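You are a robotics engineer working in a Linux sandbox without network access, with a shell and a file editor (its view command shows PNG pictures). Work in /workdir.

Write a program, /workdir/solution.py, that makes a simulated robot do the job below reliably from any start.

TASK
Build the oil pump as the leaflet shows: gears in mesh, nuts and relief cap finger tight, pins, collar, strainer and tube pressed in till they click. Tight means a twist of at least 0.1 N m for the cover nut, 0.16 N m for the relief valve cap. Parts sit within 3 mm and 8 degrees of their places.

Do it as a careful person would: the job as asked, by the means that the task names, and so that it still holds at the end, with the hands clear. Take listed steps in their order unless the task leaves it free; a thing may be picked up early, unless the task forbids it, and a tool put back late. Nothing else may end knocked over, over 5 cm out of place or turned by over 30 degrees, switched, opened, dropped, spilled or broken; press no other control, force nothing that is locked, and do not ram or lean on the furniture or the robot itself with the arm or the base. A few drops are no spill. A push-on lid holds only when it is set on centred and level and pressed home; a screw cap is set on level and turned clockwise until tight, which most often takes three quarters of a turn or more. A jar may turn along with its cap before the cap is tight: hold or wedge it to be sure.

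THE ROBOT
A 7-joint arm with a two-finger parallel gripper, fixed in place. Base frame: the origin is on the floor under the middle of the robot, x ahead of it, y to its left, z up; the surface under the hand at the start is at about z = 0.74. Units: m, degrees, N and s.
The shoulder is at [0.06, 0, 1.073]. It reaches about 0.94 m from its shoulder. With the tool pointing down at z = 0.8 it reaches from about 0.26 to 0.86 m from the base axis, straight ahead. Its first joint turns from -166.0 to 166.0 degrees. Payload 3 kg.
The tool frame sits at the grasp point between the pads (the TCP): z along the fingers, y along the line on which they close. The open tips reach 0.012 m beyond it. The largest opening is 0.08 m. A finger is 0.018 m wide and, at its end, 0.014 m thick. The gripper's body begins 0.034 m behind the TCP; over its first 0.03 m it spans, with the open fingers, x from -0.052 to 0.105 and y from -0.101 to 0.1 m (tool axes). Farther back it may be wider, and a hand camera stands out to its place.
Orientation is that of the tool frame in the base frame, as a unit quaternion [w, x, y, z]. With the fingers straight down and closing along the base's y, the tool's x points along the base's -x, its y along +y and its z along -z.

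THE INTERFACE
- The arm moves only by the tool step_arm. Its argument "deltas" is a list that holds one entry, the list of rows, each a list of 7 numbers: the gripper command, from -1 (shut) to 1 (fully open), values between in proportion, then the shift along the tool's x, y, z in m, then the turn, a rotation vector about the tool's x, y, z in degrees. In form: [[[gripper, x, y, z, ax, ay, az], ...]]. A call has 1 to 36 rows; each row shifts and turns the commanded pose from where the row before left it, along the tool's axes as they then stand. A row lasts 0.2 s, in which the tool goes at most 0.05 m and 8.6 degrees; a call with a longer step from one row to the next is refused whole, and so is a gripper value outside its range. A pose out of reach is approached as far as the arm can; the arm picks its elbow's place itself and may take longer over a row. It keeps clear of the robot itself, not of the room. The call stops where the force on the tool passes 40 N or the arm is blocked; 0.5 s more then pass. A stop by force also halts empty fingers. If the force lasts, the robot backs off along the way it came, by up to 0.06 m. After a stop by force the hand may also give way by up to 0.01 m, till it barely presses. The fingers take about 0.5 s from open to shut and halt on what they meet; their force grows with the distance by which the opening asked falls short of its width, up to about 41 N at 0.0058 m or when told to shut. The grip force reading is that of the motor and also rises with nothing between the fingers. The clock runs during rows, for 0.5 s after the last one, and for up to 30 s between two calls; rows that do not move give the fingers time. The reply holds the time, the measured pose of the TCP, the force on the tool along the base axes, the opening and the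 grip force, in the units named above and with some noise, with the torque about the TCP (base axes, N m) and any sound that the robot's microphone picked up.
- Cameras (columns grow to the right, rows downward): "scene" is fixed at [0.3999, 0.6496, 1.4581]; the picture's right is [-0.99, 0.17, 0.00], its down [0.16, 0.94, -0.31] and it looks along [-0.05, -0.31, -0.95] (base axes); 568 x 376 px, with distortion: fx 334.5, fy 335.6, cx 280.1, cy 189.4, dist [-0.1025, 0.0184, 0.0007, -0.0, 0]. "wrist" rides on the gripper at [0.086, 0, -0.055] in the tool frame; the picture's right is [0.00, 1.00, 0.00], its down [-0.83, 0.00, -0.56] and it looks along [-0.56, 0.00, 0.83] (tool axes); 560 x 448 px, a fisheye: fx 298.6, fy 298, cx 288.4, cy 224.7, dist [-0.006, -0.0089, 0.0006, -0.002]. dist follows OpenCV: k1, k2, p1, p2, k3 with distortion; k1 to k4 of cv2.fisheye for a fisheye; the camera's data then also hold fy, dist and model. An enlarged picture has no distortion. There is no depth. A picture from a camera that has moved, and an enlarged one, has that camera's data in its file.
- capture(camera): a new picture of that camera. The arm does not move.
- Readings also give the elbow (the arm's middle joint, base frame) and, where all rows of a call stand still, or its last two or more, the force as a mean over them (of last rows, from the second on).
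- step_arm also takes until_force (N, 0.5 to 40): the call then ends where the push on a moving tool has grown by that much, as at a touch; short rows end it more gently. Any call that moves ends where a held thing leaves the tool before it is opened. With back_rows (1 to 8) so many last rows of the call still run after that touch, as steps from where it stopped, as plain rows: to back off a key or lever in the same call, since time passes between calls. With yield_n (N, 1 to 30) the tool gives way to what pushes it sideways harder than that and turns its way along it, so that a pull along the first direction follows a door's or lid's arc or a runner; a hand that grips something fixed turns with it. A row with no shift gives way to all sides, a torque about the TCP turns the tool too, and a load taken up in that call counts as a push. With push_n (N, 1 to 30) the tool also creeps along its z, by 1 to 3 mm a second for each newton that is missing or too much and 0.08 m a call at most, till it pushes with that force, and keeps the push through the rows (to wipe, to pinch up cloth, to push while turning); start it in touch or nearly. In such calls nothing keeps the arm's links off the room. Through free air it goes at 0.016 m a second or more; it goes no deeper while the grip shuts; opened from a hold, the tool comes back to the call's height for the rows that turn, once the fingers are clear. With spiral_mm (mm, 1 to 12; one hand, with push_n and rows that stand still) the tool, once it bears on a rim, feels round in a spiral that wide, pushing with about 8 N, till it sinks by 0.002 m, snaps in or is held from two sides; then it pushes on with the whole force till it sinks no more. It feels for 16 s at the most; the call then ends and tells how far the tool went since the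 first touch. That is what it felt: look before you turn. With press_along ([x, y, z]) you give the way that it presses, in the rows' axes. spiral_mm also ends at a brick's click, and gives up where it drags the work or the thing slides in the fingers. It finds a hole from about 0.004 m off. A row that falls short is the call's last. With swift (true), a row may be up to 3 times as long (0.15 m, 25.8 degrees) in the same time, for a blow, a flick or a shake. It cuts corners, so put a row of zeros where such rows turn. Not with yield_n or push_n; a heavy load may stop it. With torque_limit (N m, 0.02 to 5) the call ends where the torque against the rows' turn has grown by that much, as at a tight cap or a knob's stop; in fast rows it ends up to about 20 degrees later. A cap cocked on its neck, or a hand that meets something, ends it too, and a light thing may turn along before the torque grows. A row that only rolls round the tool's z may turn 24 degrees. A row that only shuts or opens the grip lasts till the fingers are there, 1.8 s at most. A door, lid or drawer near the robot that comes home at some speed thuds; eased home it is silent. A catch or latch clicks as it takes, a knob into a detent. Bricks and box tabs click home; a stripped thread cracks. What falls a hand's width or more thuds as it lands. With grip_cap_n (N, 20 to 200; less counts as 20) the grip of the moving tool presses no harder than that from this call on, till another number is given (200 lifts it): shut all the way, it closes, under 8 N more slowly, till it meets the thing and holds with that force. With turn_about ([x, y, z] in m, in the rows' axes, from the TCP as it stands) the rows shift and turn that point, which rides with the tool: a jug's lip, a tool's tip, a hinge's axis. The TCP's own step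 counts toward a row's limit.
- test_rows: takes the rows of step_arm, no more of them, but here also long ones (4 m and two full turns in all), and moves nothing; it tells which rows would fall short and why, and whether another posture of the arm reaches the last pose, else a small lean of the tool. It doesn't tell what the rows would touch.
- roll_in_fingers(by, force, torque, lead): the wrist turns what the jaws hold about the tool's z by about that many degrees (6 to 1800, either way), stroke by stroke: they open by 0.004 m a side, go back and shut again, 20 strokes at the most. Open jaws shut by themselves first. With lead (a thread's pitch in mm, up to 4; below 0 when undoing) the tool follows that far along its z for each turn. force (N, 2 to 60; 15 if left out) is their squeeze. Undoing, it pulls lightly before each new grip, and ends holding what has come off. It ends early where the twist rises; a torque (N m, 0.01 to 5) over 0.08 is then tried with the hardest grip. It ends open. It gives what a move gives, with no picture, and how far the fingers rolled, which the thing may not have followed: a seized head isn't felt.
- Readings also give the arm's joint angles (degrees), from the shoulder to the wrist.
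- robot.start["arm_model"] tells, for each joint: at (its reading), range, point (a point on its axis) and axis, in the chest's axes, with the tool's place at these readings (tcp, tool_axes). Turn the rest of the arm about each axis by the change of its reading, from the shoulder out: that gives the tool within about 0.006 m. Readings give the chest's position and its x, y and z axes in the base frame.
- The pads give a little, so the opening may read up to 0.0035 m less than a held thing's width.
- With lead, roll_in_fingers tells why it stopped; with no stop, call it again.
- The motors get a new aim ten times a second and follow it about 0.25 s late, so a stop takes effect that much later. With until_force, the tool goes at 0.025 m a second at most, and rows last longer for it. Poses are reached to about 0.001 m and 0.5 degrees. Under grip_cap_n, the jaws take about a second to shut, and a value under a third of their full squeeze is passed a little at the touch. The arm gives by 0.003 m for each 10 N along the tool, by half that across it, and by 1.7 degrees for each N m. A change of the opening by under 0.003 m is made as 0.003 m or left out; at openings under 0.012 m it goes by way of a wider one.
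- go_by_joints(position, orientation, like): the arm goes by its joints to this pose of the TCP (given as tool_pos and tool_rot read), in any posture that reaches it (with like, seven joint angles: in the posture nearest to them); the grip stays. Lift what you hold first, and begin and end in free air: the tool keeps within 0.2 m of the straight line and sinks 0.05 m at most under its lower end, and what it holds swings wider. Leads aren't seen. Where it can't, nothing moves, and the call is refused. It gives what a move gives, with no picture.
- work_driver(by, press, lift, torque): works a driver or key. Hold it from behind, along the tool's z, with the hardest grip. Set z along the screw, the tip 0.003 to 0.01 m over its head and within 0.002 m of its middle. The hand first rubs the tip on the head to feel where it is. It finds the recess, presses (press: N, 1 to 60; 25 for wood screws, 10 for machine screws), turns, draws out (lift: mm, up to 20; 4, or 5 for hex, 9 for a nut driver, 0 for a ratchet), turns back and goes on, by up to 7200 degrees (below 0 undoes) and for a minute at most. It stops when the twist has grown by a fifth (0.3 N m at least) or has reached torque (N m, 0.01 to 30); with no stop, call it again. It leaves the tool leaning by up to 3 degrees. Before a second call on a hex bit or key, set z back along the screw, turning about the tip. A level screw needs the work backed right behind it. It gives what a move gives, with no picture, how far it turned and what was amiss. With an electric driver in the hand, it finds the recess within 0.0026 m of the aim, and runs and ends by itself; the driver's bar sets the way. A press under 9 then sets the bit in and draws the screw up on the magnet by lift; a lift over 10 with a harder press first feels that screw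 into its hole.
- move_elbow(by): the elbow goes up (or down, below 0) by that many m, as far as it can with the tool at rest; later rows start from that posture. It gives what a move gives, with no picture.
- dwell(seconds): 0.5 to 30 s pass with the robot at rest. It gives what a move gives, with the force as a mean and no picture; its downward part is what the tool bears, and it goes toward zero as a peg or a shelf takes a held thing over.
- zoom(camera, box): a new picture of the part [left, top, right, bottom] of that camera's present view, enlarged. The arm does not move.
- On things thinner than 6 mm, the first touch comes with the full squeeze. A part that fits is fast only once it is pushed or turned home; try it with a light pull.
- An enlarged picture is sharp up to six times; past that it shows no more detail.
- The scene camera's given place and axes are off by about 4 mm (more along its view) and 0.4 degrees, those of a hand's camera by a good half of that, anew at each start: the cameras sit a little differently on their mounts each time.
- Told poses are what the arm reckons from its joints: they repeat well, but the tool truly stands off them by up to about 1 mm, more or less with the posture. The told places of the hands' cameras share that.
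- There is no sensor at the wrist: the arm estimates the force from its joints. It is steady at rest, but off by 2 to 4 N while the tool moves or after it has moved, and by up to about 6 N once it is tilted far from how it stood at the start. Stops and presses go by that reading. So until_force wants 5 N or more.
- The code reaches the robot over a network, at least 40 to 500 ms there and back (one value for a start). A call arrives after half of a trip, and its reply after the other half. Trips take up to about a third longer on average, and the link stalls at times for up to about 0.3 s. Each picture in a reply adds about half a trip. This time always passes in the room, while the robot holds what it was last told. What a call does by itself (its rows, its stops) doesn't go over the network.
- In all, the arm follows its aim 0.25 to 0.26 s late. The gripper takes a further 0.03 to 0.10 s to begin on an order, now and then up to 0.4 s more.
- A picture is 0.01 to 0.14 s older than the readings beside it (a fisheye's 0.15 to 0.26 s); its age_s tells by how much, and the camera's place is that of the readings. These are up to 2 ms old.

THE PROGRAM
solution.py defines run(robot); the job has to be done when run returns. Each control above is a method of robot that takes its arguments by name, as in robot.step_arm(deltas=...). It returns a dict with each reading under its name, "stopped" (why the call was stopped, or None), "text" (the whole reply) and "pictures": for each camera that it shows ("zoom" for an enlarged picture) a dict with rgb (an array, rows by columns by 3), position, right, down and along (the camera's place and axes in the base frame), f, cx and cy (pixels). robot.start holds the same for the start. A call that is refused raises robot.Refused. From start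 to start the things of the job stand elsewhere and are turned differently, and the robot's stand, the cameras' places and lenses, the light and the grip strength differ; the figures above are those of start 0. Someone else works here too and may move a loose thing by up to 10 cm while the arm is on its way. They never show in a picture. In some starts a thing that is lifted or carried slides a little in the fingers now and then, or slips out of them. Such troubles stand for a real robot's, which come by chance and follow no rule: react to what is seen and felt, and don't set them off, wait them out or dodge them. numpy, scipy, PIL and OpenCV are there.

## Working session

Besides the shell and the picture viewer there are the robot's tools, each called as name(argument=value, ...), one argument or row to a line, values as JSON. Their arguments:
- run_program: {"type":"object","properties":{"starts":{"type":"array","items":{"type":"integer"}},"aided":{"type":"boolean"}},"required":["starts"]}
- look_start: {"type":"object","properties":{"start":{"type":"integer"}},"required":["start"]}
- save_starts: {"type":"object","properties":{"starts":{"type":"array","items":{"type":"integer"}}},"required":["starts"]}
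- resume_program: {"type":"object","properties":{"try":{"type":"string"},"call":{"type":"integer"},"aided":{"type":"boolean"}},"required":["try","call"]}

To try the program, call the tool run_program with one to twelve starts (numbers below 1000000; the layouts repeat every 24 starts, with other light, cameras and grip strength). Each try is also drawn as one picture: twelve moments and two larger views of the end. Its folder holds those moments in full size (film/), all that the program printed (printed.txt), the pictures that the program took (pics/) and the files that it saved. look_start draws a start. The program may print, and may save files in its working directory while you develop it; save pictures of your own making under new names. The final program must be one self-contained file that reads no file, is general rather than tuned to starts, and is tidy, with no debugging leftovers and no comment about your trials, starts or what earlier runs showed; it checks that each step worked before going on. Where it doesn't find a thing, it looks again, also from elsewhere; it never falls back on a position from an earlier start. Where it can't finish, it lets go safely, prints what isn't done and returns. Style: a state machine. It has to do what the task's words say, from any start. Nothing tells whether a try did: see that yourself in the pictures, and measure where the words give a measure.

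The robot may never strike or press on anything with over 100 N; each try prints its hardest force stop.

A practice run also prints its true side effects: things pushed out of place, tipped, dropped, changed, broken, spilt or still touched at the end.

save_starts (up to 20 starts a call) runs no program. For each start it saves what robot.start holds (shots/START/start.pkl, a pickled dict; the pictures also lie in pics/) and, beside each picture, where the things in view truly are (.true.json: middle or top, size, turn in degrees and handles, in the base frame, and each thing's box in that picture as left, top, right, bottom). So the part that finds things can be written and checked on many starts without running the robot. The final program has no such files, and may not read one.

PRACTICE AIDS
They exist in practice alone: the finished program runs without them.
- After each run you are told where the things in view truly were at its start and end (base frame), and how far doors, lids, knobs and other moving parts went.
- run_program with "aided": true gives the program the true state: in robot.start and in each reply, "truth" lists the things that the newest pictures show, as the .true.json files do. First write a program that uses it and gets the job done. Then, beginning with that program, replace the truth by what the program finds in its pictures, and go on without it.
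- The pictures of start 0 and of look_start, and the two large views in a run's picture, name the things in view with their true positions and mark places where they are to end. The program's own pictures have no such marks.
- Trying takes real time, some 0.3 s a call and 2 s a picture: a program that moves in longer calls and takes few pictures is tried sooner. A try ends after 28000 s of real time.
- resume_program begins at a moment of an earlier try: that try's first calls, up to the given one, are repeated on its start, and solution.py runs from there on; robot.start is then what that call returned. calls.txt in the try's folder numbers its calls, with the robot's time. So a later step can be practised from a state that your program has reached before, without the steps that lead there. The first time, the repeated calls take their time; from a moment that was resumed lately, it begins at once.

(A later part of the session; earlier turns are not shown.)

```bash
cd /workdir && cat dev/src/00_head.py dev/src/10_shape.py dev/src/20_models.py
```

```text
"""Builds the gear oil pump of the leaflet. Lengths are in mm, angles in degrees, forces in N."""
import itertools
from dataclasses import dataclass, field

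import cv2
import numpy as np
from scipy.spatial.transform import Rotation

# ---------------------------------------------------------------- poses (4 x 4 matrices)

X, Y, Z = np.eye(3)


def unit(v):
    return v / np.maximum(np.linalg.norm(v, axis=-1, keepdims=True), 1e-12)


def pose(rotation=np.eye(3), position=(0, 0, 0)):
    T = np.eye(4)
    T[:3, :3], T[:3, 3] = rotation, position
    return T


def shift(x=0.0, y=0.0, z=0.0):
    return pose(position=(x, y, z))


def turn(axis, degrees):
    return pose(cv2.Rodrigues(np.radians(degrees) * np.asarray(axis, float))[0])


def inverse(T):
    return pose(T[:3, :3].T, -T[:3, :3].T @ T[:3, 3])


def apply(T, points):
    return np.asarray(points, float) @ T[:3, :3].T + T[:3, 3]


def rotation_vector(R):
    return Rotation.from_matrix(R[:3, :3]).as_rotvec(degrees=True)


def angle_between(a, b):
    return np.degrees(np.arctan2(np.linalg.norm(np.cross(a, b)), np.dot(a, b)))


def swing(a, b):
    """The smallest rotation that takes direction a to direction b."""
    axis = np.cross(a, b)
    if np.linalg.norm(axis) < 1e-9:
        axis = np.cross(a, X if abs(a[0]) < 0.9 else Y)
    return turn(unit(axis), angle_between(a, b))


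def about(point, rotation):
    return shift(*point) @ rotation @ shift(*-np.asarray(point))


def wrap(angle, period=360.0):
    return (angle + period / 2) % period - period / 2


def heading(v):
    return np.degrees(np.arctan2(v[1], v[0]))


def level(degrees):
    return np.array([np.cos(np.radians(degrees)), np.sin(np.radians(degrees)), 0.0])


# ---------------------------------------------------------------- shapes

@dataclass
class Solid:
    """An outline swept along z; the profile lists (outward offset, height) from the bottom up."""
    outline: np.ndarray
    outward: np.ndarray
    profile: list
    hole: bool = False

    def ring(self, offset):
        return self.outline + offset * self.outward

    def vertices(self):
        return np.stack([np.c_[self.ring(o), np.full(len(self.outline), z)] for o, z in self.profile])


def circle_points(degrees):
    return np.c_[np.cos(np.radians(degrees)), np.sin(np.radians(degrees))]


def lathe(profile, at=(0, 0), hole=False):
    return Solid(np.tile(np.array(at, float), (48, 1)), circle_points(np.arange(48) * 7.5), profile, hole)


def rod(radius, bottom, top, at=(0, 0), chamfer=0.0):
    if not chamfer:
        return lathe([(radius, bottom), (radius, top)], at)
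    return lathe([(radius - chamfer, bottom), (radius, bottom + chamfer),
                  (radius, top - chamfer), (radius - chamfer, top)], at)


def bore(radius, bottom, top, at=(0, 0)):
    return lathe([(radius, bottom), (radius, top)], at, hole=True)


def slab(length, width, corner, bottom, top):
    centres = np.array([[1, 1], [-1, 1], [-1, -1], [1, -1]]) * [length / 2 - corner, width / 2 - corner]
    angles = np.concatenate([90 * k + np.linspace(0, 90, 7) for k in range(4)])
    return Solid(np.repeat(centres, 7, axis=0), circle_points(angles), [(corner, bottom), (corner, top)])


def prism(outline, bottom, top, hole=False):
    outline = np.array(outline, float)
    return Solid(outline, np.zeros_like(outline), [(0, bottom), (0, top)], hole)


def block(x0, x1, y0, y1, bottom, top, hole=False):
    return prism([(x0, y0), (x1, y0), (x1, y1), (x0, y1)], bottom, top, hole)


def hexagon(across_flats, bottom, top):
    return prism(circle_points(30 + 60 * np.arange(6)) * across_flats / np.sqrt(3), bottom, top)


def toothed(teeth, flank, bottom, top, phase=0.0):
    """A wheel with a tooth at the phase angle; the flank lists (radius, half width) from root to tip."""
    tooth = np.array([(r, -w) for r, w in flank] + [(r, w) for r, w in flank[::-1]])
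    return prism(np.vstack([tooth @ turn(Z, phase + 360 / teeth * k)[:2, :2].T for k in range(teeth)]), bottom, top)


class Shape:
    """A rigid thing: its volume as voxels and its edges as sample points with both face normals."""

    def __init__(self, solids, spacing=1.5, voxel=0.5):
        corners = np.vstack([s.vertices().reshape(-1, 3) for s in solids if not s.hole])
        self.solids, self.corners, self.voxel = solids, corners, voxel
        self.low, self.high = corners.min(0), corners.max(0)
        self.centre = (self.low + self.high) / 2
        self.radius = np.linalg.norm(corners - self.centre, axis=1).max()
        self._fill_voxels()
        points, tangents, first, second = map(np.vstack, zip(*(self._edge_samples(s, spacing) for s in solids)))
        outward = unit(first + second)
        real = ~self.contains(points + 1.6 * voxel * outward) & self.contains(points - 1.6 * voxel * outward)
        self.points, self.tangents, self.outward = points[real], tangents[real], outward[real]
        self.first, self.second = first[real], second[real]
        self.sharp = np.sum(self.first * self.second, axis=1) < np.cos(np.radians(35))

    def _fill_voxels(self):
        self.origin = self.low - 2 * self.voxel
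        size = np.ceil((self.high - self.origin) / self.voxel).astype(int) + 3
        self.grid = np.zeros(size[::-1], np.uint8)
        heights = self.origin[2] + self.voxel * (np.arange(size[2]) + 0.5)
        for solid in self.solids:
            offsets, levels = np.array(solid.profile, float).T
            for k in np.flatnonzero((heights > levels[0]) & (heights < levels[-1])):
                ring = (solid.ring(np.interp(heights[k], levels, offsets)) - self.origin[:2]) / self.voxel - 0.5
                cv2.fillPoly(self.grid[k], [np.round(ring * 16).astype(np.int32)], int(not solid.hole), shift=4)

    @staticmethod
    def _edge_samples(solid, spacing):
        V = solid.vertices()
        ahead = np.roll(V, -1, axis=1)
        walls = unit(np.cross(ahead[:-1] - V[1:], ahead[1:] - V[:-1])) * (-1 if solid.hole else 1)
        caps = np.broadcast_to(Z, V[:1].shape)
        faces = np.concatenate([-caps, walls, caps])
        rings = (V, ahead, faces[:-1], faces[1:])
        meridians = (V[:-1], V[1:], np.roll(walls, 1, axis=1), walls)
        start, end, first, second = (np.vstack([a.reshape(-1, 3), b.reshape(-1, 3)]) for a, b in zip(rings, meridians))
        length = np.linalg.norm(end - start, axis=1)
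        total = np.cumsum(length)
        along = np.arange(spacing / 2, total[-1], spacing)
        k = np.searchsorted(total, along)
        tangent = unit(end[k] - start[k])
        return end[k] - tangent * (total[k] - along)[:, None], tangent, first[k], second[k]

    def contains(self, points):
        index = np.clip(((points - self.origin) / self.voxel).astype(int), 0, np.array(self.grid.shape[::-1]) - 1)
        return self.grid[index[..., 2], index[..., 1], index[..., 0]] > 0

    def hides(self, points, eye):
        """Which of the points the shape hides from the eye; all in the shape's own frame."""
        rays = eye - points
        rays[np.abs(rays) < 1e-9] = 1e-9
        a, b = (self.low - points) / rays, (self.high - points) / rays
        enter = np.maximum(np.minimum(a, b).max(1), 0)
        leave = np.minimum(np.maximum(a, b).min(1), 1)
        crossing = np.flatnonzero(leave > enter)
        steps = enter[crossing, None] + (leave - enter)[crossing, None] * np.linspace(0.1, 1, 28) ** 2
        hidden = np.zeros(len(points), bool)
        hidden[crossing] = self.contains(points[crossing, None] + steps[..., None] * rays[crossing, None]).any(1)
        return hidden

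    def visible_edges(self, eye):
        """Indices of the creases and outline points that show from the eye."""
        rays = eye - self.points
        a, b = np.einsum('ij,ij->i', rays, self.first) > 0, np.einsum('ij,ij->i', rays, self.second) > 0
        index = np.flatnonzero((a != b) | (a & self.sharp))
        index = index[~self.hides(self.points[index] + 1.6 * self.voxel * self.outward[index], eye)]
        return index, (a != b)[index]

    def skin(self, spacing):
        """Points on the surface, about that far apart."""
        z, y, x = np.nonzero(self.grid)
        solid = self.grid
        inner = (solid[z - 1, y, x] & solid[z + 1, y, x] & solid[z, y - 1, x] & solid[z, y + 1, x]
                 & solid[z, y, x - 1] & solid[z, y, x + 1])
        points = self.origin + self.voxel * (np.c_[x, y, z][inner == 0] + 0.5)
        cells = np.floor((points - self.centre) / spacing).astype(int)
        order = np.argsort(-np.linalg.norm(points - self.centre, axis=1))
        _, first = np.unique(cells[order] @ [1, 1000, 1000000], return_index=True)
        return points[order[first]]


# ---------------------------------------------------------------- the kit

# Places in the body's frame: origin on the table under the gear housing, x along it, relief valve at -x, +y.
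FACE, FLOOR, STUD_TOP, NECK_TOP = 43.2, 18.0, 69.0, 57.0
DOWELS = [(55, 0), (-55, 0)]
STUDS = [(52, 30), (-52, -30), (-52, 30), (52, -30)]
IDLER, DRIVE = (20, 0), (-20, 0)
RELIEF, OUTLET, INLET = (-25, 68), (25, 68), (0, -66)
GEAR_FLANK = [(14.65, 1.95), (18.5, 2.85), (21.5, 2.3), (23.85, 0.9)]
BOARD = 8.0


def socket(at, outside, inside, top):
    return [rod(outside, BOARD, top, at), bore(inside, BOARD, top, at)]


SOLIDS = {
    'body': [slab(132.1, 86.4, 14.4, 0, FACE), slab(175.6, 29.5, 7, 0, 7.9), block(-27, 27, 40, 56, 0, 30),
             bore(4.2, 0, 7.9, (78, 0)), bore(4.2, 0, 7.9, (-78, 0)),
             block(-5, 5, -17.5, 17.5, FLOOR, FACE, hole=True),
             *[bore(5.9, 30, FACE, at) for at in DOWELS],
             *[bore(24.3, FLOOR, FACE, at) for at in (IDLER, DRIVE)],
             *[bore(7.0, 4, FLOOR, at) for at in (IDLER, DRIVE)],
             *[lathe([(3.9, FACE), (3.9, 67.4), (2.7, 68.6)], at) for at in STUDS],
             rod(18.05, 0, 47.1, RELIEF), rod(11.8, 47.1, NECK_TOP, RELIEF), bore(7.9, 12, NECK_TOP, RELIEF),
             rod(16.05, 0, FACE, OUTLET), bore(8.0, 26, FACE, OUTLET),
             rod(18.0, 0, 43.0, INLET), bore(10.05, 26, 43.0, INLET)],
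    'pin': [rod(5.9, 0, 22, chamfer=1.3)],
    'spindle': [rod(7.0, 0, 50, chamfer=1.3)],
    'idler gear': [toothed(10, GEAR_FLANK, 0.3, 24.7), bore(7.15, 0.3, 24.7)],
    'drive gear': [rod(7, 0, 10.4), toothed(10, GEAR_FLANK, 10.4, 34.6), rod(7, 34.6, 63), block(-5, 5, -5, 5, 63, 79),
                   lathe([(4, 79), (4, 88.9), (3, 89.9)])],
    'cover': [slab(131.9, 86, 14.2, 0.3, 9.3), slab(68.4, 27.9, 12.9, 9.3, 25.4), bore(7.1, 0.3, 25.4, DRIVE),
              *[bore(6.15, 0.3, 9.3, at) for at in DOWELS], *[bore(4.35, 0.3, 9.3, at) for at in STUDS]],
    'nut': [rod(9.05, 0.5, 1.7), hexagon(13, 1.7, 11.9), bore(4.2, 0.5, 11.9)],
    'plunger': [rod(8.0, 0, 22, chamfer=0.8)],
    'spring': [rod(6.9, 0.5, 29.4), bore(4.7, 0.5, 29.4)],
    'cap': [hexagon(30, 0, 21.1), lathe([(13.6, 21.1), (10, 24.1)]), bore(12, 0, 16)],
    'sprocket': [toothed(18, [(21.9, 2.65), (26.9, 1.0)], 0, 5.8, -1.3), rod(13.2, 5.8, 16.8),
                 block(-5.6, 5.6, -5.6, 5.6, 0, 16.8, hole=True)],
    'collar': [rod(11.0, 0, 12, chamfer=0.7), bore(4.3, 0, 12)],
    'tube': [lathe([(7, 0), (8, 1), (8, 16)]), rod(12, 16, 20), rod(9, 20, 60), rod(10, 51, 53), bore(6.5, 58, 60)],
    'strainer': [lathe([(9, 0), (10, 1), (10, 15.2)]), rod(14, 15.2, 18.4),
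                 lathe([(10, 18.4), (10, 53.6), (28, 70.6), (28, 81.8)])],
    'board A': [block(-119.2, 119.2, -109, 109, 0, BOARD), *socket((-77.8, 71.8), 11.9, 6.8, 18),
                *socket((0, 71.8), 11.9, 6.8, 20), *socket((77.8, 71.8), 11.9, 6.8, 18),
                *socket((0, 0), 12.8, 8.1, 16), *socket((25, -71.8), 10.8, 6, 14.2), *socket((-45, -71.8), 10.8, 6, 14.2)],
    'board B': [block(-123.5, 123.5, -78.7, 78.7, 0, BOARD), *socket((-78.4, 36.3), 14.8, 10.1, 23.3),
                *socket((0, 36.3), 12.7, 8.0, 23.3)],
    'leaflet': [block(-210, 210, 0, 297, -4, 0)],
    'finger': [prism([(-9, 0), (9, 0), (9, 14.5), (-9, 14.5)], -6.2, 10), block(-10, 10, 9, 25, -37, -6.2)],
    'palm': [block(-22, 22, -100, 100, -70, -36)],
}
COARSE = {'body': (1.5, 0.6), 'cover': (1.2, 0.5), 'board A': (2.5, 1.0), 'board B': (2.5, 1.0), 'leaflet': (6, 2.0),
          'palm': (6, 2.0), 'finger': (1.0, 0.5)}
SHAPES = {name: Shape(solids, *COARSE.get(name, (0.7, 0.4))) for name, solids in SOLIDS.items()}
```

```bash
cd /workdir && cat dev/src/30_view.py dev/src/40_arm.py dev/collect.py
```

```text
# ---------------------------------------------------------------- pictures and edge fitting

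@dataclass
class Camera:
    """The wrist camera's told mount on the tool and the correction that calibration finds for it."""
    mount: np.ndarray
    correction: np.ndarray = field(default_factory=lambda: np.eye(4))


def told_camera_pose(picture):
    axes = np.column_stack([picture['right'], picture['down'], picture['along']])
    return pose(Rotation.from_matrix(axes).as_matrix(), 1000 * np.asarray(picture['position']))


class View:
    """An enlarged (distortion-free) wrist picture."""

    def __init__(self, picture, camera, opening=80.0):
        self.camera, self.opening = camera, opening
        self.told = told_camera_pose(picture)
        self.tool = self.told @ inverse(camera.mount)
        self.f, self.centre = picture['f'], np.array([picture['cx'], picture['cy']])
        self.rgb = picture['rgb']
        self.size = np.array(self.rgb.shape[1::-1])
        self.logs = np.log(cv2.GaussianBlur(self.rgb.astype(np.float32), (0, 0), 0.8) + 25)

    @property
    def pose(self):
        return self.told @ self.camera.correction

    @property
    def eye(self):
        return self.pose[:3, 3]

    def project(self, points):
        local = apply(inverse(self.pose), points)
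        return self.centre + self.f * local[..., :2] / np.maximum(local[..., 2:], 1.0)

    def on_plane(self, pixels, height):
        rays = np.c_[(np.atleast_2d(pixels) - self.centre) / self.f, np.ones(len(np.atleast_2d(pixels)))]
        rays = rays @ self.pose[:3, :3].T
        return self.eye + rays * ((height - self.eye[2]) / np.minimum(rays[:, 2], -1e-3))[:, None]

    def inside(self, pixels, margin=3):
        return np.all((pixels >= margin) & (pixels < self.size - margin), axis=-1)

    def sample(self, image, pixels):
        pixels = pixels.astype(np.float32)
        return cv2.remap(image, pixels[..., 0], pixels[..., 1], cv2.INTER_LINEAR, borderMode=cv2.BORDER_REPLICATE)


@dataclass
class Edges:
    """Edge points of a shape in one view, each with the picture's edge found next to it."""
    view: View
    index: np.ndarray
    points: np.ndarray
    normals: np.ndarray
    found: np.ndarray
    weight: np.ndarray
    outline: np.ndarray
    offset: np.ndarray


def find_edges(shape, T, view, reach, occluders=(), most=700):
    """Looks, within reach (mm) across each visible edge of the shape at pose T, for an edge in the picture."""
    eye = view.eye
    index, outline = shape.visible_edges(apply(inverse(T), eye))
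    points = apply(T, shape.points[index])
    pixels = view.project(points)
    along = view.project(points + 0.1 * shape.tangents[index] @ T[:3, :3].T) - pixels
    scale = view.f / np.maximum((points - eye) @ view.pose[:3, 2], 1.0)
    keep = np.flatnonzero(view.inside(pixels) & (np.linalg.norm(along, axis=1) > 0.03 * scale))
    if len(keep) > most:
        keep = keep[np.linspace(0, len(keep) - 1, most).astype(int)]
    for other, U in occluders:
        back = inverse(U)
        keep = keep[~other.hides(apply(back, points[keep] + unit(eye - points[keep])), apply(back, eye))]
    if len(keep) < 8:
        return None
    index, outline, pixels, scale, along = index[keep], outline[keep], pixels[keep], scale[keep], unit(along[keep])
    normals = along[:, ::-1] * [1, -1]

    span = max(reach * np.median(scale), 2.0)
    steps = np.arange(-np.ceil(span) - 2, np.ceil(span) + 3)
    line = pixels[:, None] + steps[None, :, None] * normals[:, None]
    ahead, behind = (view.sample(view.logs, line + side * along[:, None]) for side in (1.5, -1.5))
    profile = (ahead + behind) / 2
    across = edge_contrast(profile[:, 2:] - profile[:, :-2])
    strength = np.maximum(across - 0.7 * edge_contrast(ahead - behind)[:, 1:-1], 0)
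    left, middle, right = across[:, :-2], across[:, 1:-1], across[:, 2:]
    clarity = strength[:, 1:-1] / (strength[:, 1:-1] + 0.08)
    merit = clarity * ((middle >= left) & (middle > right)) * np.exp(-0.5 * (steps[2:-2] / (0.7 * span)) ** 2)
    best = (np.arange(len(merit)), merit.argmax(1))
    bend = np.minimum(left[best] - 2 * middle[best] + right[best], -1e-6)
    offset = steps[2:-2][best[1]] + np.clip(0.5 * (left[best] - right[best]) / bend, -0.5, 0.5)
    weight = np.where(merit[best] > 0, np.clip((clarity[best] - 0.15) / 0.5, 0, 1), 0)
    return Edges(view, index, shape.points[index], normals, pixels + offset[:, None] * normals, weight, outline,
                 offset / scale)


def edge_contrast(difference):
    """The size of a step in log colour; a change of hue counts more than one of brightness."""
    brightness = difference.mean(-1)
    return np.sqrt(brightness ** 2 + 3 * np.sum((difference - brightness[..., None]) ** 2, axis=-1))


def edge_equations(edges, T, pivot):
    """Residuals in mm and their derivatives by the thing's motion about the pivot and by the camera's own."""
    view = edges.view
    C = view.pose
    world = apply(T, edges.points)
    local = apply(inverse(C), world)
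    flat = local[:, :2] / local[:, 2:]
    residual = np.sum((view.centre + view.f * flat - edges.found) * edges.normals, axis=1) * local[:, 2] / view.f
    slope = np.c_[edges.normals, -np.sum(flat * edges.normals, axis=1)]
    slope_world = slope @ C[:3, :3].T
    by_thing = np.c_[slope_world, np.radians(np.cross(world - pivot, slope_world))]
    by_camera = -np.c_[slope, np.radians(np.cross(local, slope))]
    return residual, by_thing, by_camera


def motion(step):
    return pose(cv2.Rodrigues(np.radians(step[3:6]))[0], step[:3])


def robust_weights(edges, residual, reach):
    return edges.weight * np.where(edges.outline, 1.0, 0.6) / (1 + (residual / (0.3 * reach)) ** 2) ** 2


FREE = (30, 30, 30, 60, 60, 60)
RESTING = (30, 30, 0.001, 0.001, 0.001, 60)


def fit(shape, T, views, reaches=(3, 2, 1.2, 0.7, 0.5), freedom=FREE, axes=np.eye(3), occluders=lambda view: ()):
    """Moves the shape from pose T onto the pictures' edges.

    freedom tells how far it may go along and about the given axes (mm, degrees).
    """
    basis = np.kron(np.eye(2), axes)
    stiffness = basis @ np.diag(1 / np.array(freedom, float) ** 2) @ basis.T
    moved = np.zeros(6)
    for reach in reaches:
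        sets = [e for e in (find_edges(shape, T, view, reach, occluders(view)) for view in views) if e]
        for _ in range(3):
            pivot = apply(T, shape.centre)
            H, g = stiffness.copy(), stiffness @ moved
            for edges in sets:
                residual, J, _ = edge_equations(edges, T, pivot)
                w = robust_weights(edges, residual, reach) / (0.3 + 0.3 * reach) ** 2
                H += J.T @ (w[:, None] * J)
                g += J.T @ (w * residual)
            step = -np.linalg.solve(H + np.diag([0.5, 0.5, 0.5, 0.02, 0.02, 0.02]), g)
            moved += step
            T = about(pivot, motion(step)) @ T
    return T


def edge_support(shape, T, views, occluders=lambda view: ()):
    """The share of the shape's visible edges that the pictures bear out, 0 to 1."""
    shares = []
    for view in views:
        tolerance = max(0.45, 1.1 * np.linalg.norm(apply(T, shape.centre) - view.eye) / view.f)
        edges = find_edges(shape, T, view, 1.5 * tolerance, occluders(view))
        if edges:
            hit = edges.weight * np.exp(-0.5 * (edges.offset / tolerance) ** 4)
            shares.append(np.average(hit, weights=np.where(edges.outline, 1.0, 0.4)))
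    return float(np.mean(shares)) if shares else 0.0


# ---------------------------------------------------------------- the arm

class Kinematics:
    """Forward and inverse kinematics from the arm model that the robot tells at the start."""

    def __init__(self, start):
        model = start['arm_model']
        chest = pose(np.array(start['chest axes']).T, 1000 * np.array(start['chest position']))
        self.zero, self.limits = np.array(model['at']), np.array(model['range'])
        self.points = apply(chest, 1000 * np.array(model['point']))
        self.axes = unit(np.array(model['axis']) @ chest[:3, :3].T)
        self.tool = chest @ pose(Rotation.from_matrix(np.array(model['tool_axes']).T).as_matrix(),
                                 1000 * np.array(model['tcp']))
        self.shoulder = self.points[1]
        self.cross = np.array([np.cross(np.eye(3), axis) for axis in self.axes])
        self.square = self.cross @ self.cross

    def forward(self, q):
        angle = np.radians(q - self.zero)[:, None, None]
        turns = np.eye(3) + np.sin(angle) * self.cross + (1 - np.cos(angle)) * self.square
        R, t = np.eye(3), np.zeros(3)
        points, axes = np.empty((7, 3)), np.empty((7, 3))
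        for i in range(7):
            points[i], axes[i] = R @ self.points[i] + t, R @ self.axes[i]
            R = R @ turns[i]
            t = points[i] - R @ self.points[i]
        return pose(R, t) @ self.tool, points, axes

    def within_reach(self, T):
        """A quick test, from the wrist's distance to the shoulder."""
        to_shoulder = self.shoulder - (T[:3, 3] - 210.4 * T[:3, 2])
        along = to_shoulder @ T[:3, 2]
        return np.hypot(np.linalg.norm(to_shoulder - along * T[:3, 2]) - 88, along) < 717

    def solve(self, T, seed, comfort=0.3):
        """Joint angles for the pose, found from the seed, or None."""
        q = np.array(seed, float)
        low, high = self.limits[:, 0] + 5, self.limits[:, 1] - 5
        low[3] = 30
        for k in range(40):
            now, points, axes = self.forward(q)
            error = np.r_[(T[:3, 3] - now[:3, 3]) / 300, cv2.Rodrigues(T[:3, :3] @ now[:3, :3].T)[0].ravel()]
            if np.abs(error).max() < 1e-3 and (k > 8 or not comfort):
                return q
            J = np.vstack([np.cross(axes, now[:3, 3] - points).T / 300, axes.T])
            right = J.T @ np.linalg.inv(J @ J.T + 1e-3 * np.eye(6))
            step = np.degrees(right @ error)
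            if comfort and k < 10:
                wish = np.clip(q, low + 25, high - 25) - q
                wish[2] -= 0.5 * q[2]
                step += comfort * (wish - right @ (J @ wish))
            q = np.clip(q + step * min(1, 25 / max(np.abs(step).max(), 1e-9)), low, high)
        return None

    def postures(self, T):
        """Elbow-up joint angles that reach the pose."""
        if not self.within_reach(T):
            return []
        azimuth = heading(T[:3, 3] - 200 * T[:3, 2] - self.shoulder)
        wrists = [(0, 50)] if T[2, 2] < -0.8 else [(0, 50), (100, 70), (-100, 70)]
        found = []
        for twist, bend in wrists:
            seed = np.array([azimuth, 20, 0, 110, twist, bend, 0.0])
            start = self.forward(seed)[0]
            x = inverse(start)[:3, :3] @ (swing(T[:3, 2], start[:3, 2]) @ T)[:3, 0]
            seed[6] = wrap(heading(x) + 45) - 45
            q = self.solve(T, np.clip(seed, *self.limits.T))
            if q is not None and all(np.abs(q - other).max() > 15 for other in found):
                found.append(q)
        return found

    def strain(self, q):
        """Grows as joints near their ends or the arm its full stretch."""
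        room = np.minimum(q - self.limits[:, 0], self.limits[:, 1] - q)
        return np.sum(np.maximum(0, 1 - room / 25) ** 2) + max(0, 1 - (q[3] - 30) / 30) ** 2 + (q[2] / 120) ** 2


class Arm:
    """The robot's controls in mm and base-frame poses; keeps track of the commanded pose."""

    def __init__(self, robot):
        self.robot = robot
        self.kinematics = Kinematics(robot.start)
        self._read(robot.start)
        self.aim, self.asked = self.tool, self.opening
        wrist = robot.start['pictures']['wrist']
        self.lens = {key: wrist[key] for key in ('f', 'fy', 'cx', 'cy', 'dist')}
        self.frame = np.array(wrist['rgb'].shape[1::-1])
        self.camera = Camera(inverse(pose(self.kinematics.tool[:3, :3], self.tool[:3, 3])) @ told_camera_pose(wrist))

    def _read(self, reply):
        w, x, y, z = reply['tool_rot']
        self.tool = pose(Rotation.from_quat([x, y, z, w]).as_matrix(), 1000 * np.array(reply['tool_pos']))
        self.joints = np.array(reply['joint angles'], float)
        self.force = np.array(reply.get('mean force', reply['ft_force']), float)
        self.opening = 1000 * reply['opening']
        self.reply = reply
        return reply

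    def _rows(self, poses):
        rows, last = [], self.aim
        for T in poses:
            step = inverse(last) @ T
            rows.append([self.asked / 40 - 1, *(step[:3, 3] / 1000), *rotation_vector(step)])
            last = T
        return [[[float(value) for value in row] for row in rows]]

    def follow(self, poses, **options):
        """Runs one row for each pose; tells whether all of them ran."""
        for first in range(0, len(poses), 36):
            part = poses[first:first + 36]
            reply = self._read(self.robot.step_arm(deltas=self._rows(part), **options))
            self.aim = self.tool if reply['stopped'] else part[-1]
            if reply['stopped']:
                return False
        return True

    def line(self, target, stride=30.0, start=None):
        """Poses along the straight way to the target, stride mm apart at the most."""
        start = self.aim if start is None else start
        way, spin = target[:3, 3] - start[:3, 3], rotation_vector(target @ inverse(start))
        count = int(max(1, np.ceil(np.linalg.norm(way) / stride), np.ceil(np.linalg.norm(spin) / 8)))
        return [pose(cv2.Rodrigues(np.radians(spin * s))[0] @ start[:3, :3], start[:3, 3] + way * s)
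                for s in np.arange(1, count + 1) / count]

    def move(self, target, stride=30.0, rest=0, **options):
        return self.follow(self.line(target, stride) + [target] * rest, **options)

    def jump(self, target, joints):
        x, y, z, w = Rotation.from_matrix(target[:3, :3]).as_quat()
        reply = self._read(self.robot.go_by_joints(position=[float(v) for v in target[:3, 3] / 1000],
                                                   orientation=[float(v) for v in (w, x, y, z)],
                                                   like=[float(v) for v in joints]))
        self.aim = self.tool if reply['stopped'] else target
        return not reply['stopped']

    def set_opening(self, width, **options):
        self.asked = float(np.clip(width, 0, 80))
        return self.follow([self.aim], **options)

    def rest(self, seconds=0.5):
        self._read(self.robot.dwell(seconds=seconds))

    def picture(self, point, size):
        """An enlarged wrist picture that shows size mm around the point."""
        local = apply(inverse(self.tool @ self.camera.mount @ self.camera.correction), point)
        lens = self.lens
        matrix = np.array([[lens['f'], 0, lens['cx']], [0, lens['fy'], lens['cy']], [0, 0, 1]], float)
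        middle = cv2.fisheye.distortPoints(np.array([[local[:2] / local[2]]]), matrix, np.array(lens['dist'], float))
        half = np.clip(lens['f'] * np.arctan(size / 2 / np.linalg.norm(local)), self.frame[0] / 12, self.frame[1] / 2)
        middle = np.clip(middle.ravel(), half, self.frame - half)
        reply = self.robot.zoom(camera='wrist', box=[float(v) for v in (*(middle - half), *(middle + half))])
        return View(reply['pictures']['zoom'], self.camera, self.opening)


def tool_down(yaw, tilt=0.0):
    """Fingers down with the camera's side towards yaw; a positive tilt lowers that side."""
    x = level(yaw)
    return pose(np.column_stack([x, np.cross(-Z, x), -Z])) @ turn(Y, -tilt)


import json
from PIL import Image
def run(robot):
    arm=Arm(robot);K=arm.kinematics;log=[];out=open('out.txt','w')
    def save(name,view_point,size):
        raw={}
        z=robot.zoom
        class P:
            pass
        v=arm.picture(view_point,size)
        t=robot.dwell(seconds=0.5) if name=='body' else arm.reply
        f=f'v_{name}_{len(log):02d}.png';Image.fromarray(v.rgb).save(f)
        log.append(dict(name=name,file=f,pic=dict(position=(v.told[:3,3]/1000).tolist(),right=v.told[:3,0].tolist(),down=v.told[:3,1].tolist(),along=v.told[:3,2].tolist(),f=v.f,cx=float(v.centre[0]),cy=float(v.centre[1])),
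          tool_pos=t['tool_pos'],tool_rot=t['tool_rot'],q=t['joint angles'],opening=arm.opening,truth=t.get('truth'),mount=arm.camera.mount.tolist()))
        json.dump(log,open('log.json','w'))
    def look(P,dist,cands,off=10):
        best=None
        for yaw,el in cands:
            R=tool_down(yaw,55.8+off-el)
            ray=-np.cos(np.radians(el))*level(yaw)-np.sin(np.radians(el))*Z
            T=pose(R[:3,:3],P-dist*ray-R[:3,:3]@arm.camera.mount[:3,3])
            for q in K.postures(T):
                c=K.strain(q)+np.abs(q-arm.joints).max()/200+(90-el)/40*(len(cands)>3)
                if best is None or c<best[0]: best=(c,T,q)
        if best is None: print('no pose',P,file=out);return False
        try: arm.jump(best[1],best[2])
        except robot.Refused as e: print('refused',e,file=out);return False
        arm.rest();return True
    allc=[(y,e) for y in range(0,360,30) for e in (90,75)]
    arm.move(shift(z=1120-arm.aim[2,3])@arm.aim)
    sh=K.shoulder*[1,1,0]
    az=heading(arm.tool[:3,3]-sh)
    P=sh+550*level(az)+740*Z
    look(P,600,allc,0);save('over',P,1100)
    P=sh+550*level(52)+740*Z
    look(P,600,allc,0);save('over',P,1100)
    flip=False
    for r,angs in ((430,(15,40,65,90)),(610,(95,77,59,41,23,5)),(780,(5,20,35,60,75,90))):
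        for a in angs:
            P=sh+r*level(a)+740*Z
            if look(P,440,allc): save('tile',P,340)
    b=[t for t in robot.start['truth'] if t['name']=='oil pump body'][0]
    P=1000*np.array(b['centre']);az=heading(P-sh)
    for i,(y,e,d) in enumerate(((180,62,280),(90,80,300),(20,80,300),(270,70,280),(180,62,190))):
        if look(P,d,[(az+y,e)]): save('body',P,210)
    for w in (40,12):
        arm.set_opening(w);arm.rest();save('fingers',apply(arm.tool,[0,0,-5]),80)
    out.close()
```

```bash
cd /workdir && cat > dev/build.sh <<'EOF'
#!/bin/bash
# usage: dev/build.sh [extra files...]  -> solution.py
cd /workdir
cat dev/src/*.py "$@" > solution.py
python3 -c "import ast;ast.parse(open('solution.py').read())" && wc -l solution.py
EOF
chmod +x dev/build.sh; dev/build.sh dev/collect.py
```

```text
652 solution.py
```

run_program(
  starts=[0,2,3,4],
  aided=true,
)

```text
start 0: the program ran to its end; ended at 86 s after 77 calls; force stops 0; side effects: none; picture: runs/008_start0/film.png
truly, at the start (base frame, m): oil pump body middle [0.386, 0.471, 0.774], turned -45.0 degrees; idler gear middle [0.028, 0.671, 0.757], turned -136.0 degrees; drive gear middle [0.273, 0.76, 0.785], turned 156.0 degrees; pump cover middle [0.482, 0.196, 0.753], turned 143.0 degrees; relief plunger middle [0.165, 0.705, 0.759], turned 20.0 degrees; relief spring middle [0.305, 0.382, 0.755], turned 8.0 degrees; drive sprocket middle [0.619, 0.301, 0.756], turned 72.0 degrees; idler spindle middle [0.315, 0.574, 0.751], turned -9.0 degrees; dowel pin middle [0.115, 0.796, 0.746], turned -63.0 degrees; dowel pin middle [0.131, 0.466, 0.746], turned 73.0 degrees; cover nut middle [0.439, 0.308, 0.746], turned 9.0 degrees; cover nut middle [0.773, 0.283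, 0.746], turned -158.0 degrees; cover nut middle [0.706, 0.163, 0.746], turned 23.0 degrees; cover nut middle [0.324, 0.276, 0.746], turned -93.0 degrees; relief valve cap middle [0.398, 0.651, 0.752], turned 114.0 degrees; retaining collar middle [0.583, 0.214, 0.746], turned -13.0 degrees
truly, at the end (base frame, m): oil pump body middle [0.386, 0.471, 0.774], turned -45.0 degrees; idler gear middle [0.028, 0.671, 0.757], turned -136.0 degrees; drive gear middle [0.273, 0.76, 0.785], turned 156.0 degrees; pump cover middle [0.482, 0.196, 0.753], turned 143.0 degrees; relief plunger middle [0.165, 0.705, 0.759], turned 20.0 degrees; relief spring middle [0.305, 0.382, 0.755], turned 8.0 degrees; drive sprocket middle [0.619, 0.301, 0.756], turned 72.0 degrees; idler spindle middle [0.315, 0.574, 0.751], turned -9.0 degrees; dowel pin middle [0.115, 0.796, 0.746], turned -63.0 degrees; dowel pin middle [0.131, 0.466, 0.746], turned 73.0 degrees; cover nut middle [0.439, 0.308, 0.746], turned 9.0 degrees; cover nut middle [0.773, 0.283, 0.746], turned -158.0 degrees; cover nut middle [0.706, 0.163, 0.746], turned 23.0 degrees; cover nut middle [0.324, 0.276, 0.746], turned -93.0 degrees; relief valve cap middle [0.398, 0.651, 0.752], turned 114.0 degrees; retaining collar middle [0.583, 0.214, 0.746], turned -13.0 degrees

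start 2: the program ran to its end; ended at 96 s after 77 calls; force stops 0; side effects: none; picture: runs/008_start2/film.png
truly, at the start (base frame, m): oil pump body middle [0.525, 0.478, 0.774], turned -65.0 degrees; idler gear middle [0.356, 0.564, 0.76], turned 19.0 degrees; drive gear middle [0.451, 0.698, 0.759], turned 103.0 degrees; pump cover middle [0.616, 0.132, 0.753], turned -81.0 degrees; relief plunger middle [0.414, 0.749, 0.751], turned -165.0 degrees; relief spring middle [0.452, 0.245, 0.755], turned 82.0 degrees; drive sprocket middle [0.852, 0.343, 0.748], turned -152.0 degrees; idler spindle middle [0.257, 0.419, 0.747], turned 73.0 degrees; dowel pin middle [0.18, 0.493, 0.746], turned -14.0 degrees; dowel pin middle [0.156, 0.567, 0.746], turned 145.0 degrees; cover nut middle [0.785, 0.263, 0.754], turned 115.0 degrees; cover nut middle [0.377, 0.421, 0.746], turned 82.0 degrees; cover nut middle [0.51, 0.249, 0.746], turned -128.0 degrees; cover nut middle [0.75, 0.09, 0.746], turned 138.0 degrees; relief valve cap middle [0.095, 0.638, 0.752], turned 171.0 degrees; retaining collar middle [0.607, 0.354, 0.751], turned 9.0 degrees
truly, at the end (base frame, m): oil pump body middle [0.525, 0.478, 0.774], turned -65.0 degrees; idler gear middle [0.356, 0.564, 0.76], turned 19.0 degrees; drive gear middle [0.451, 0.698, 0.759], turned 103.0 degrees; pump cover middle [0.616, 0.132, 0.753], turned -81.0 degrees; relief plunger middle [0.414, 0.749, 0.751], turned -165.0 degrees; drive sprocket middle [0.852, 0.343, 0.748], turned -152.0 degrees; idler spindle middle [0.257, 0.419, 0.747], turned 73.0 degrees; dowel pin middle [0.18, 0.493, 0.746], turned -14.0 degrees; dowel pin middle [0.156, 0.567, 0.746], turned 145.0 degrees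; cover nut middle [0.785, 0.263, 0.754], turned 115.0 degrees; cover nut middle [0.377, 0.421, 0.746], turned 82.0 degrees; cover nut middle [0.51, 0.249, 0.746], turned -128.0 degrees; relief valve cap middle [0.095, 0.638, 0.752], turned 171.0 degrees; retaining collar middle [0.607, 0.354, 0.751], turned 9.0 degrees; pickup strainer middle [0.725, 0.406, 0.764], turned 111.0 degrees; outlet tube middle [0.672, 0.262, 0.759], turned -98.0 degrees

start 3: the program ran to its end; ended at 97 s after 77 calls; force stops 0; side effects: none; picture: runs/008_start3/film.png
truly, at the start (base frame, m): oil pump body middle [0.389, 0.438, 0.774], turned 44.0 degrees; idler gear middle [0.049, 0.716, 0.752], turned 111.0 degrees; drive gear middle [0.418, 0.69, 0.785], turned 101.0 degrees; pump cover middle [0.455, 0.228, 0.753], turned 3.0 degrees; relief plunger middle [0.16, 0.466, 0.751], turned 52.0 degrees; relief spring middle [0.328, 0.716, 0.755], turned -170.0 degrees; drive sprocket middle [0.801, 0.422, 0.748], turned 118.0 degrees; idler spindle middle [0.309, 0.537, 0.747], turned -63.0 degrees; dowel pin middle [0.269, 0.488, 0.746], turned 164.0 degrees; dowel pin middle [0.036, 0.607, 0.746], turned -154.0 degrees; cover nut middle [0.592, 0.286, 0.754], turned 33.0 degrees; cover nut middle [0.618, 0.376, 0.754], turned 31.0 degrees; cover nut middle [0.71, 0.532, 0.746], turned 124.0 degrees; cover nut middle [0.679, 0.322, 0.754], turned 148.0 degrees; relief valve cap middle [0.094, 0.531, 0.752], turned 95.0 degrees; retaining collar middle [0.548, 0.106, 0.746], turned -172.0 degrees
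truly, at the end (base frame, m): oil pump body middle [0.389, 0.438, 0.774], turned 44.0 degrees; idler gear middle [0.049, 0.716, 0.752], turned 111.0 degrees; drive gear middle [0.418, 0.69, 0.785], turned 101.0 degrees; pump cover middle [0.455, 0.228, 0.753], turned 3.0 degrees; relief plunger middle [0.16, 0.466, 0.751], turned 52.0 degrees; relief spring middle [0.328, 0.716, 0.755], turned -170.0 degrees; drive sprocket middle [0.801, 0.422, 0.748], turned 118.0 degrees; idler spindle middle [0.309, 0.537, 0.747], turned -63.0 degrees; dowel pin middle [0.269, 0.488, 0.746], turned 164.0 degrees; dowel pin middle [0.036, 0.607, 0.746], turned -154.0 degrees; cover nut middle [0.592, 0.286, 0.754], turned 33.0 degrees; cover nut middle [0.618, 0.376, 0.754], turned 31.0 degrees; cover nut middle [0.71, 0.532, 0.746], turned 124.0 degrees; cover nut middle [0.679, 0.322, 0.754], turned 148.0 degrees; relief valve cap middle [0.094, 0.531, 0.752], turned 95.0 degrees; outlet tube middle [0.554, 0.516, 0.751], turned -110.0 degrees

start 4: the program crashed; ended at 0 s after 1 calls; force stops 0; side effects: none; picture: runs/008_start4/film.png
truly, at the start (base frame, m): oil pump body middle [0.352, 0.465, 0.774], turned -147.0 degrees; idler gear middle [0.192, 0.411, 0.752], turned 157.0 degrees; drive gear middle [0.036, 0.659, 0.793], turned 24.0 degrees; pump cover middle [0.327, 0.238, 0.753], turned 137.0 degrees; relief plunger middle [0.124, 0.512, 0.759], turned 39.0 degrees; relief spring middle [0.317, 0.736, 0.755], turned -62.0 degrees; drive sprocket middle [0.543, 0.036, 0.748], turned 144.0 degrees; idler spindle middle [0.329, 0.632, 0.747], turned 151.0 degrees; dowel pin middle [0.384, 0.711, 0.746], turned -166.0 degrees;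 dowel pin middle [0.092, 0.397, 0.746], turned -35.0 degrees; cover nut middle [0.252, 0.354, 0.746], turned -174.0 degrees; cover nut middle [0.506, 0.181, 0.746], turned 110.0 degrees; cover nut middle [0.647, 0.388, 0.746], turned -32.0 degrees; cover nut middle [0.651, 0.115, 0.746], turned -55.0 degrees; relief valve cap middle [0.206, 0.336, 0.752], turned -46.0 degrees; retaining collar middle [0.535, 0.15, 0.746], turned -171.0 degrees
truly, at the end (base frame, m): oil pump body middle [0.352, 0.465, 0.774], turned -147.0 degrees; idler gear middle [0.192, 0.411, 0.752], turned 157.0 degrees; drive gear middle [0.036, 0.659, 0.793], turned 24.0 degrees; pump cover middle [0.327, 0.238, 0.753], turned 137.0 degrees; relief plunger middle [0.124, 0.512, 0.759], turned 39.0 degrees; relief spring middle [0.317, 0.736, 0.755], turned -62.0 degrees; drive sprocket middle [0.543, 0.036, 0.748], turned 144.0 degrees; idler spindle middle [0.329, 0.632, 0.747], turned 151.0 degrees; dowel pin middle [0.384, 0.711, 0.746], turned -166.0 degrees; dowel pin middle [0.092, 0.397, 0.746], turned -35.0 degrees; cover nut middle [0.252, 0.354, 0.746], turned -174.0 degrees; cover nut middle [0.506, 0.181, 0.746], turned 110.0 degrees; cover nut middle [0.647, 0.388, 0.746], turned -32.0 degrees; cover nut middle [0.651, 0.115, 0.746], turned -55.0 degrees; relief valve cap middle [0.206, 0.336, 0.752], turned -46.0 degrees; retaining collar middle [0.535, 0.15, 0.746], turned -171.0 degrees
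Traceback (most recent call last):
  File "solution.py", line 634, in run
    arm.move(shift(z=1120-arm.aim[2,3])@arm.aim)
    ~~~~~~~~^^^^^^^^^^^^^^^^^^^^^^^^^^^^^^^^^^^^
  File "solution.py", line 570, in move
    return self.follow(self.line(target, stride) + [target] * rest, **options)
           ~~~~~~~~~~~^^^^^^^^^^^^^^^^^^^^^^^^^^^^^^^^^^^^^^^^^^^^^^^^^^^^^^^^
  File "solution.py", line 555, in follow
    reply = self._read(self.robot.step_arm(deltas=self._rows(part), **options))
                       ~~~~~~~~~~~~~~~~~~~^^^^^^^^^^^^^^^^^^^^^^^^^^^^^^^^^^^^
Refused: 1.0025000000000004 is not a number from -1 to 1
```

```bash
cd /workdir; ls runs
```

```text
002_start1
003_start1
004_start1
005_start1
006_start1
007_start1
008_start0
008_start2
008_start3
008_start4
```

```bash
cd /workdir && sed -i 's/self.aim, self.asked = self.tool, self.opening/self.aim, self.asked = self.tool, 80.0/' dev/src/40_arm.py && dev/build.sh dev/collect.py; ls runs/008_start0; cat runs/008_start0/calls.txt | head -30; cat runs/008_start*/out.txt
```

```text
652 solution.py
calls.txt
film
film.png
log.json
out.txt
pics
printed.txt
solution.py
v_body_18.png
v_body_19.png
v_body_20.png
v_body_21.png
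v_fingers_22.png
v_fingers_23.png
v_over_00.png
v_over_01.png
v_tile_02.png
v_tile_03.png
v_tile_04.png
v_tile_05.png
v_tile_06.png
v_tile_07.png
v_tile_08.png
v_tile_09.png
v_tile_10.png
v_tile_11.png
v_tile_12.png
v_tile_13.png
v_tile_14.png
v_tile_15.png
v_tile_16.png
v_tile_17.png
1 1.4 s step_arm
2 3.0 s go_by_joints
3 4.0 s dwell
4 4.1 s zoom
5 6.0 s go_by_joints
6 7.0 s dwell
7 7.1 s zoom
8 9.7 s go_by_joints
9 10.7 s dwell
10 10.8 s zoom
11 12.3 s go_by_joints
12 13.4 s dwell
13 13.4 s zoom
14 15.8 s go_by_joints
15 16.8 s dwell
16 16.9 s zoom
17 18.5 s go_by_joints
18 19.6 s dwell
19 19.6 s zoom
20 21.5 s go_by_joints
21 22.6 s dwell
22 22.6 s zoom
23 24.9 s go_by_joints
24 25.9 s dwell
25 26.0 s zoom
26 28.1 s go_by_joints
27 29.2 s dwell
28 29.2 s zoom
29 30.6 s go_by_joints
30 31.7 s dwell
no pose [386. 471. 774.]
no pose [525. 478. 774.]
no pose [389. 438. 774.]
```

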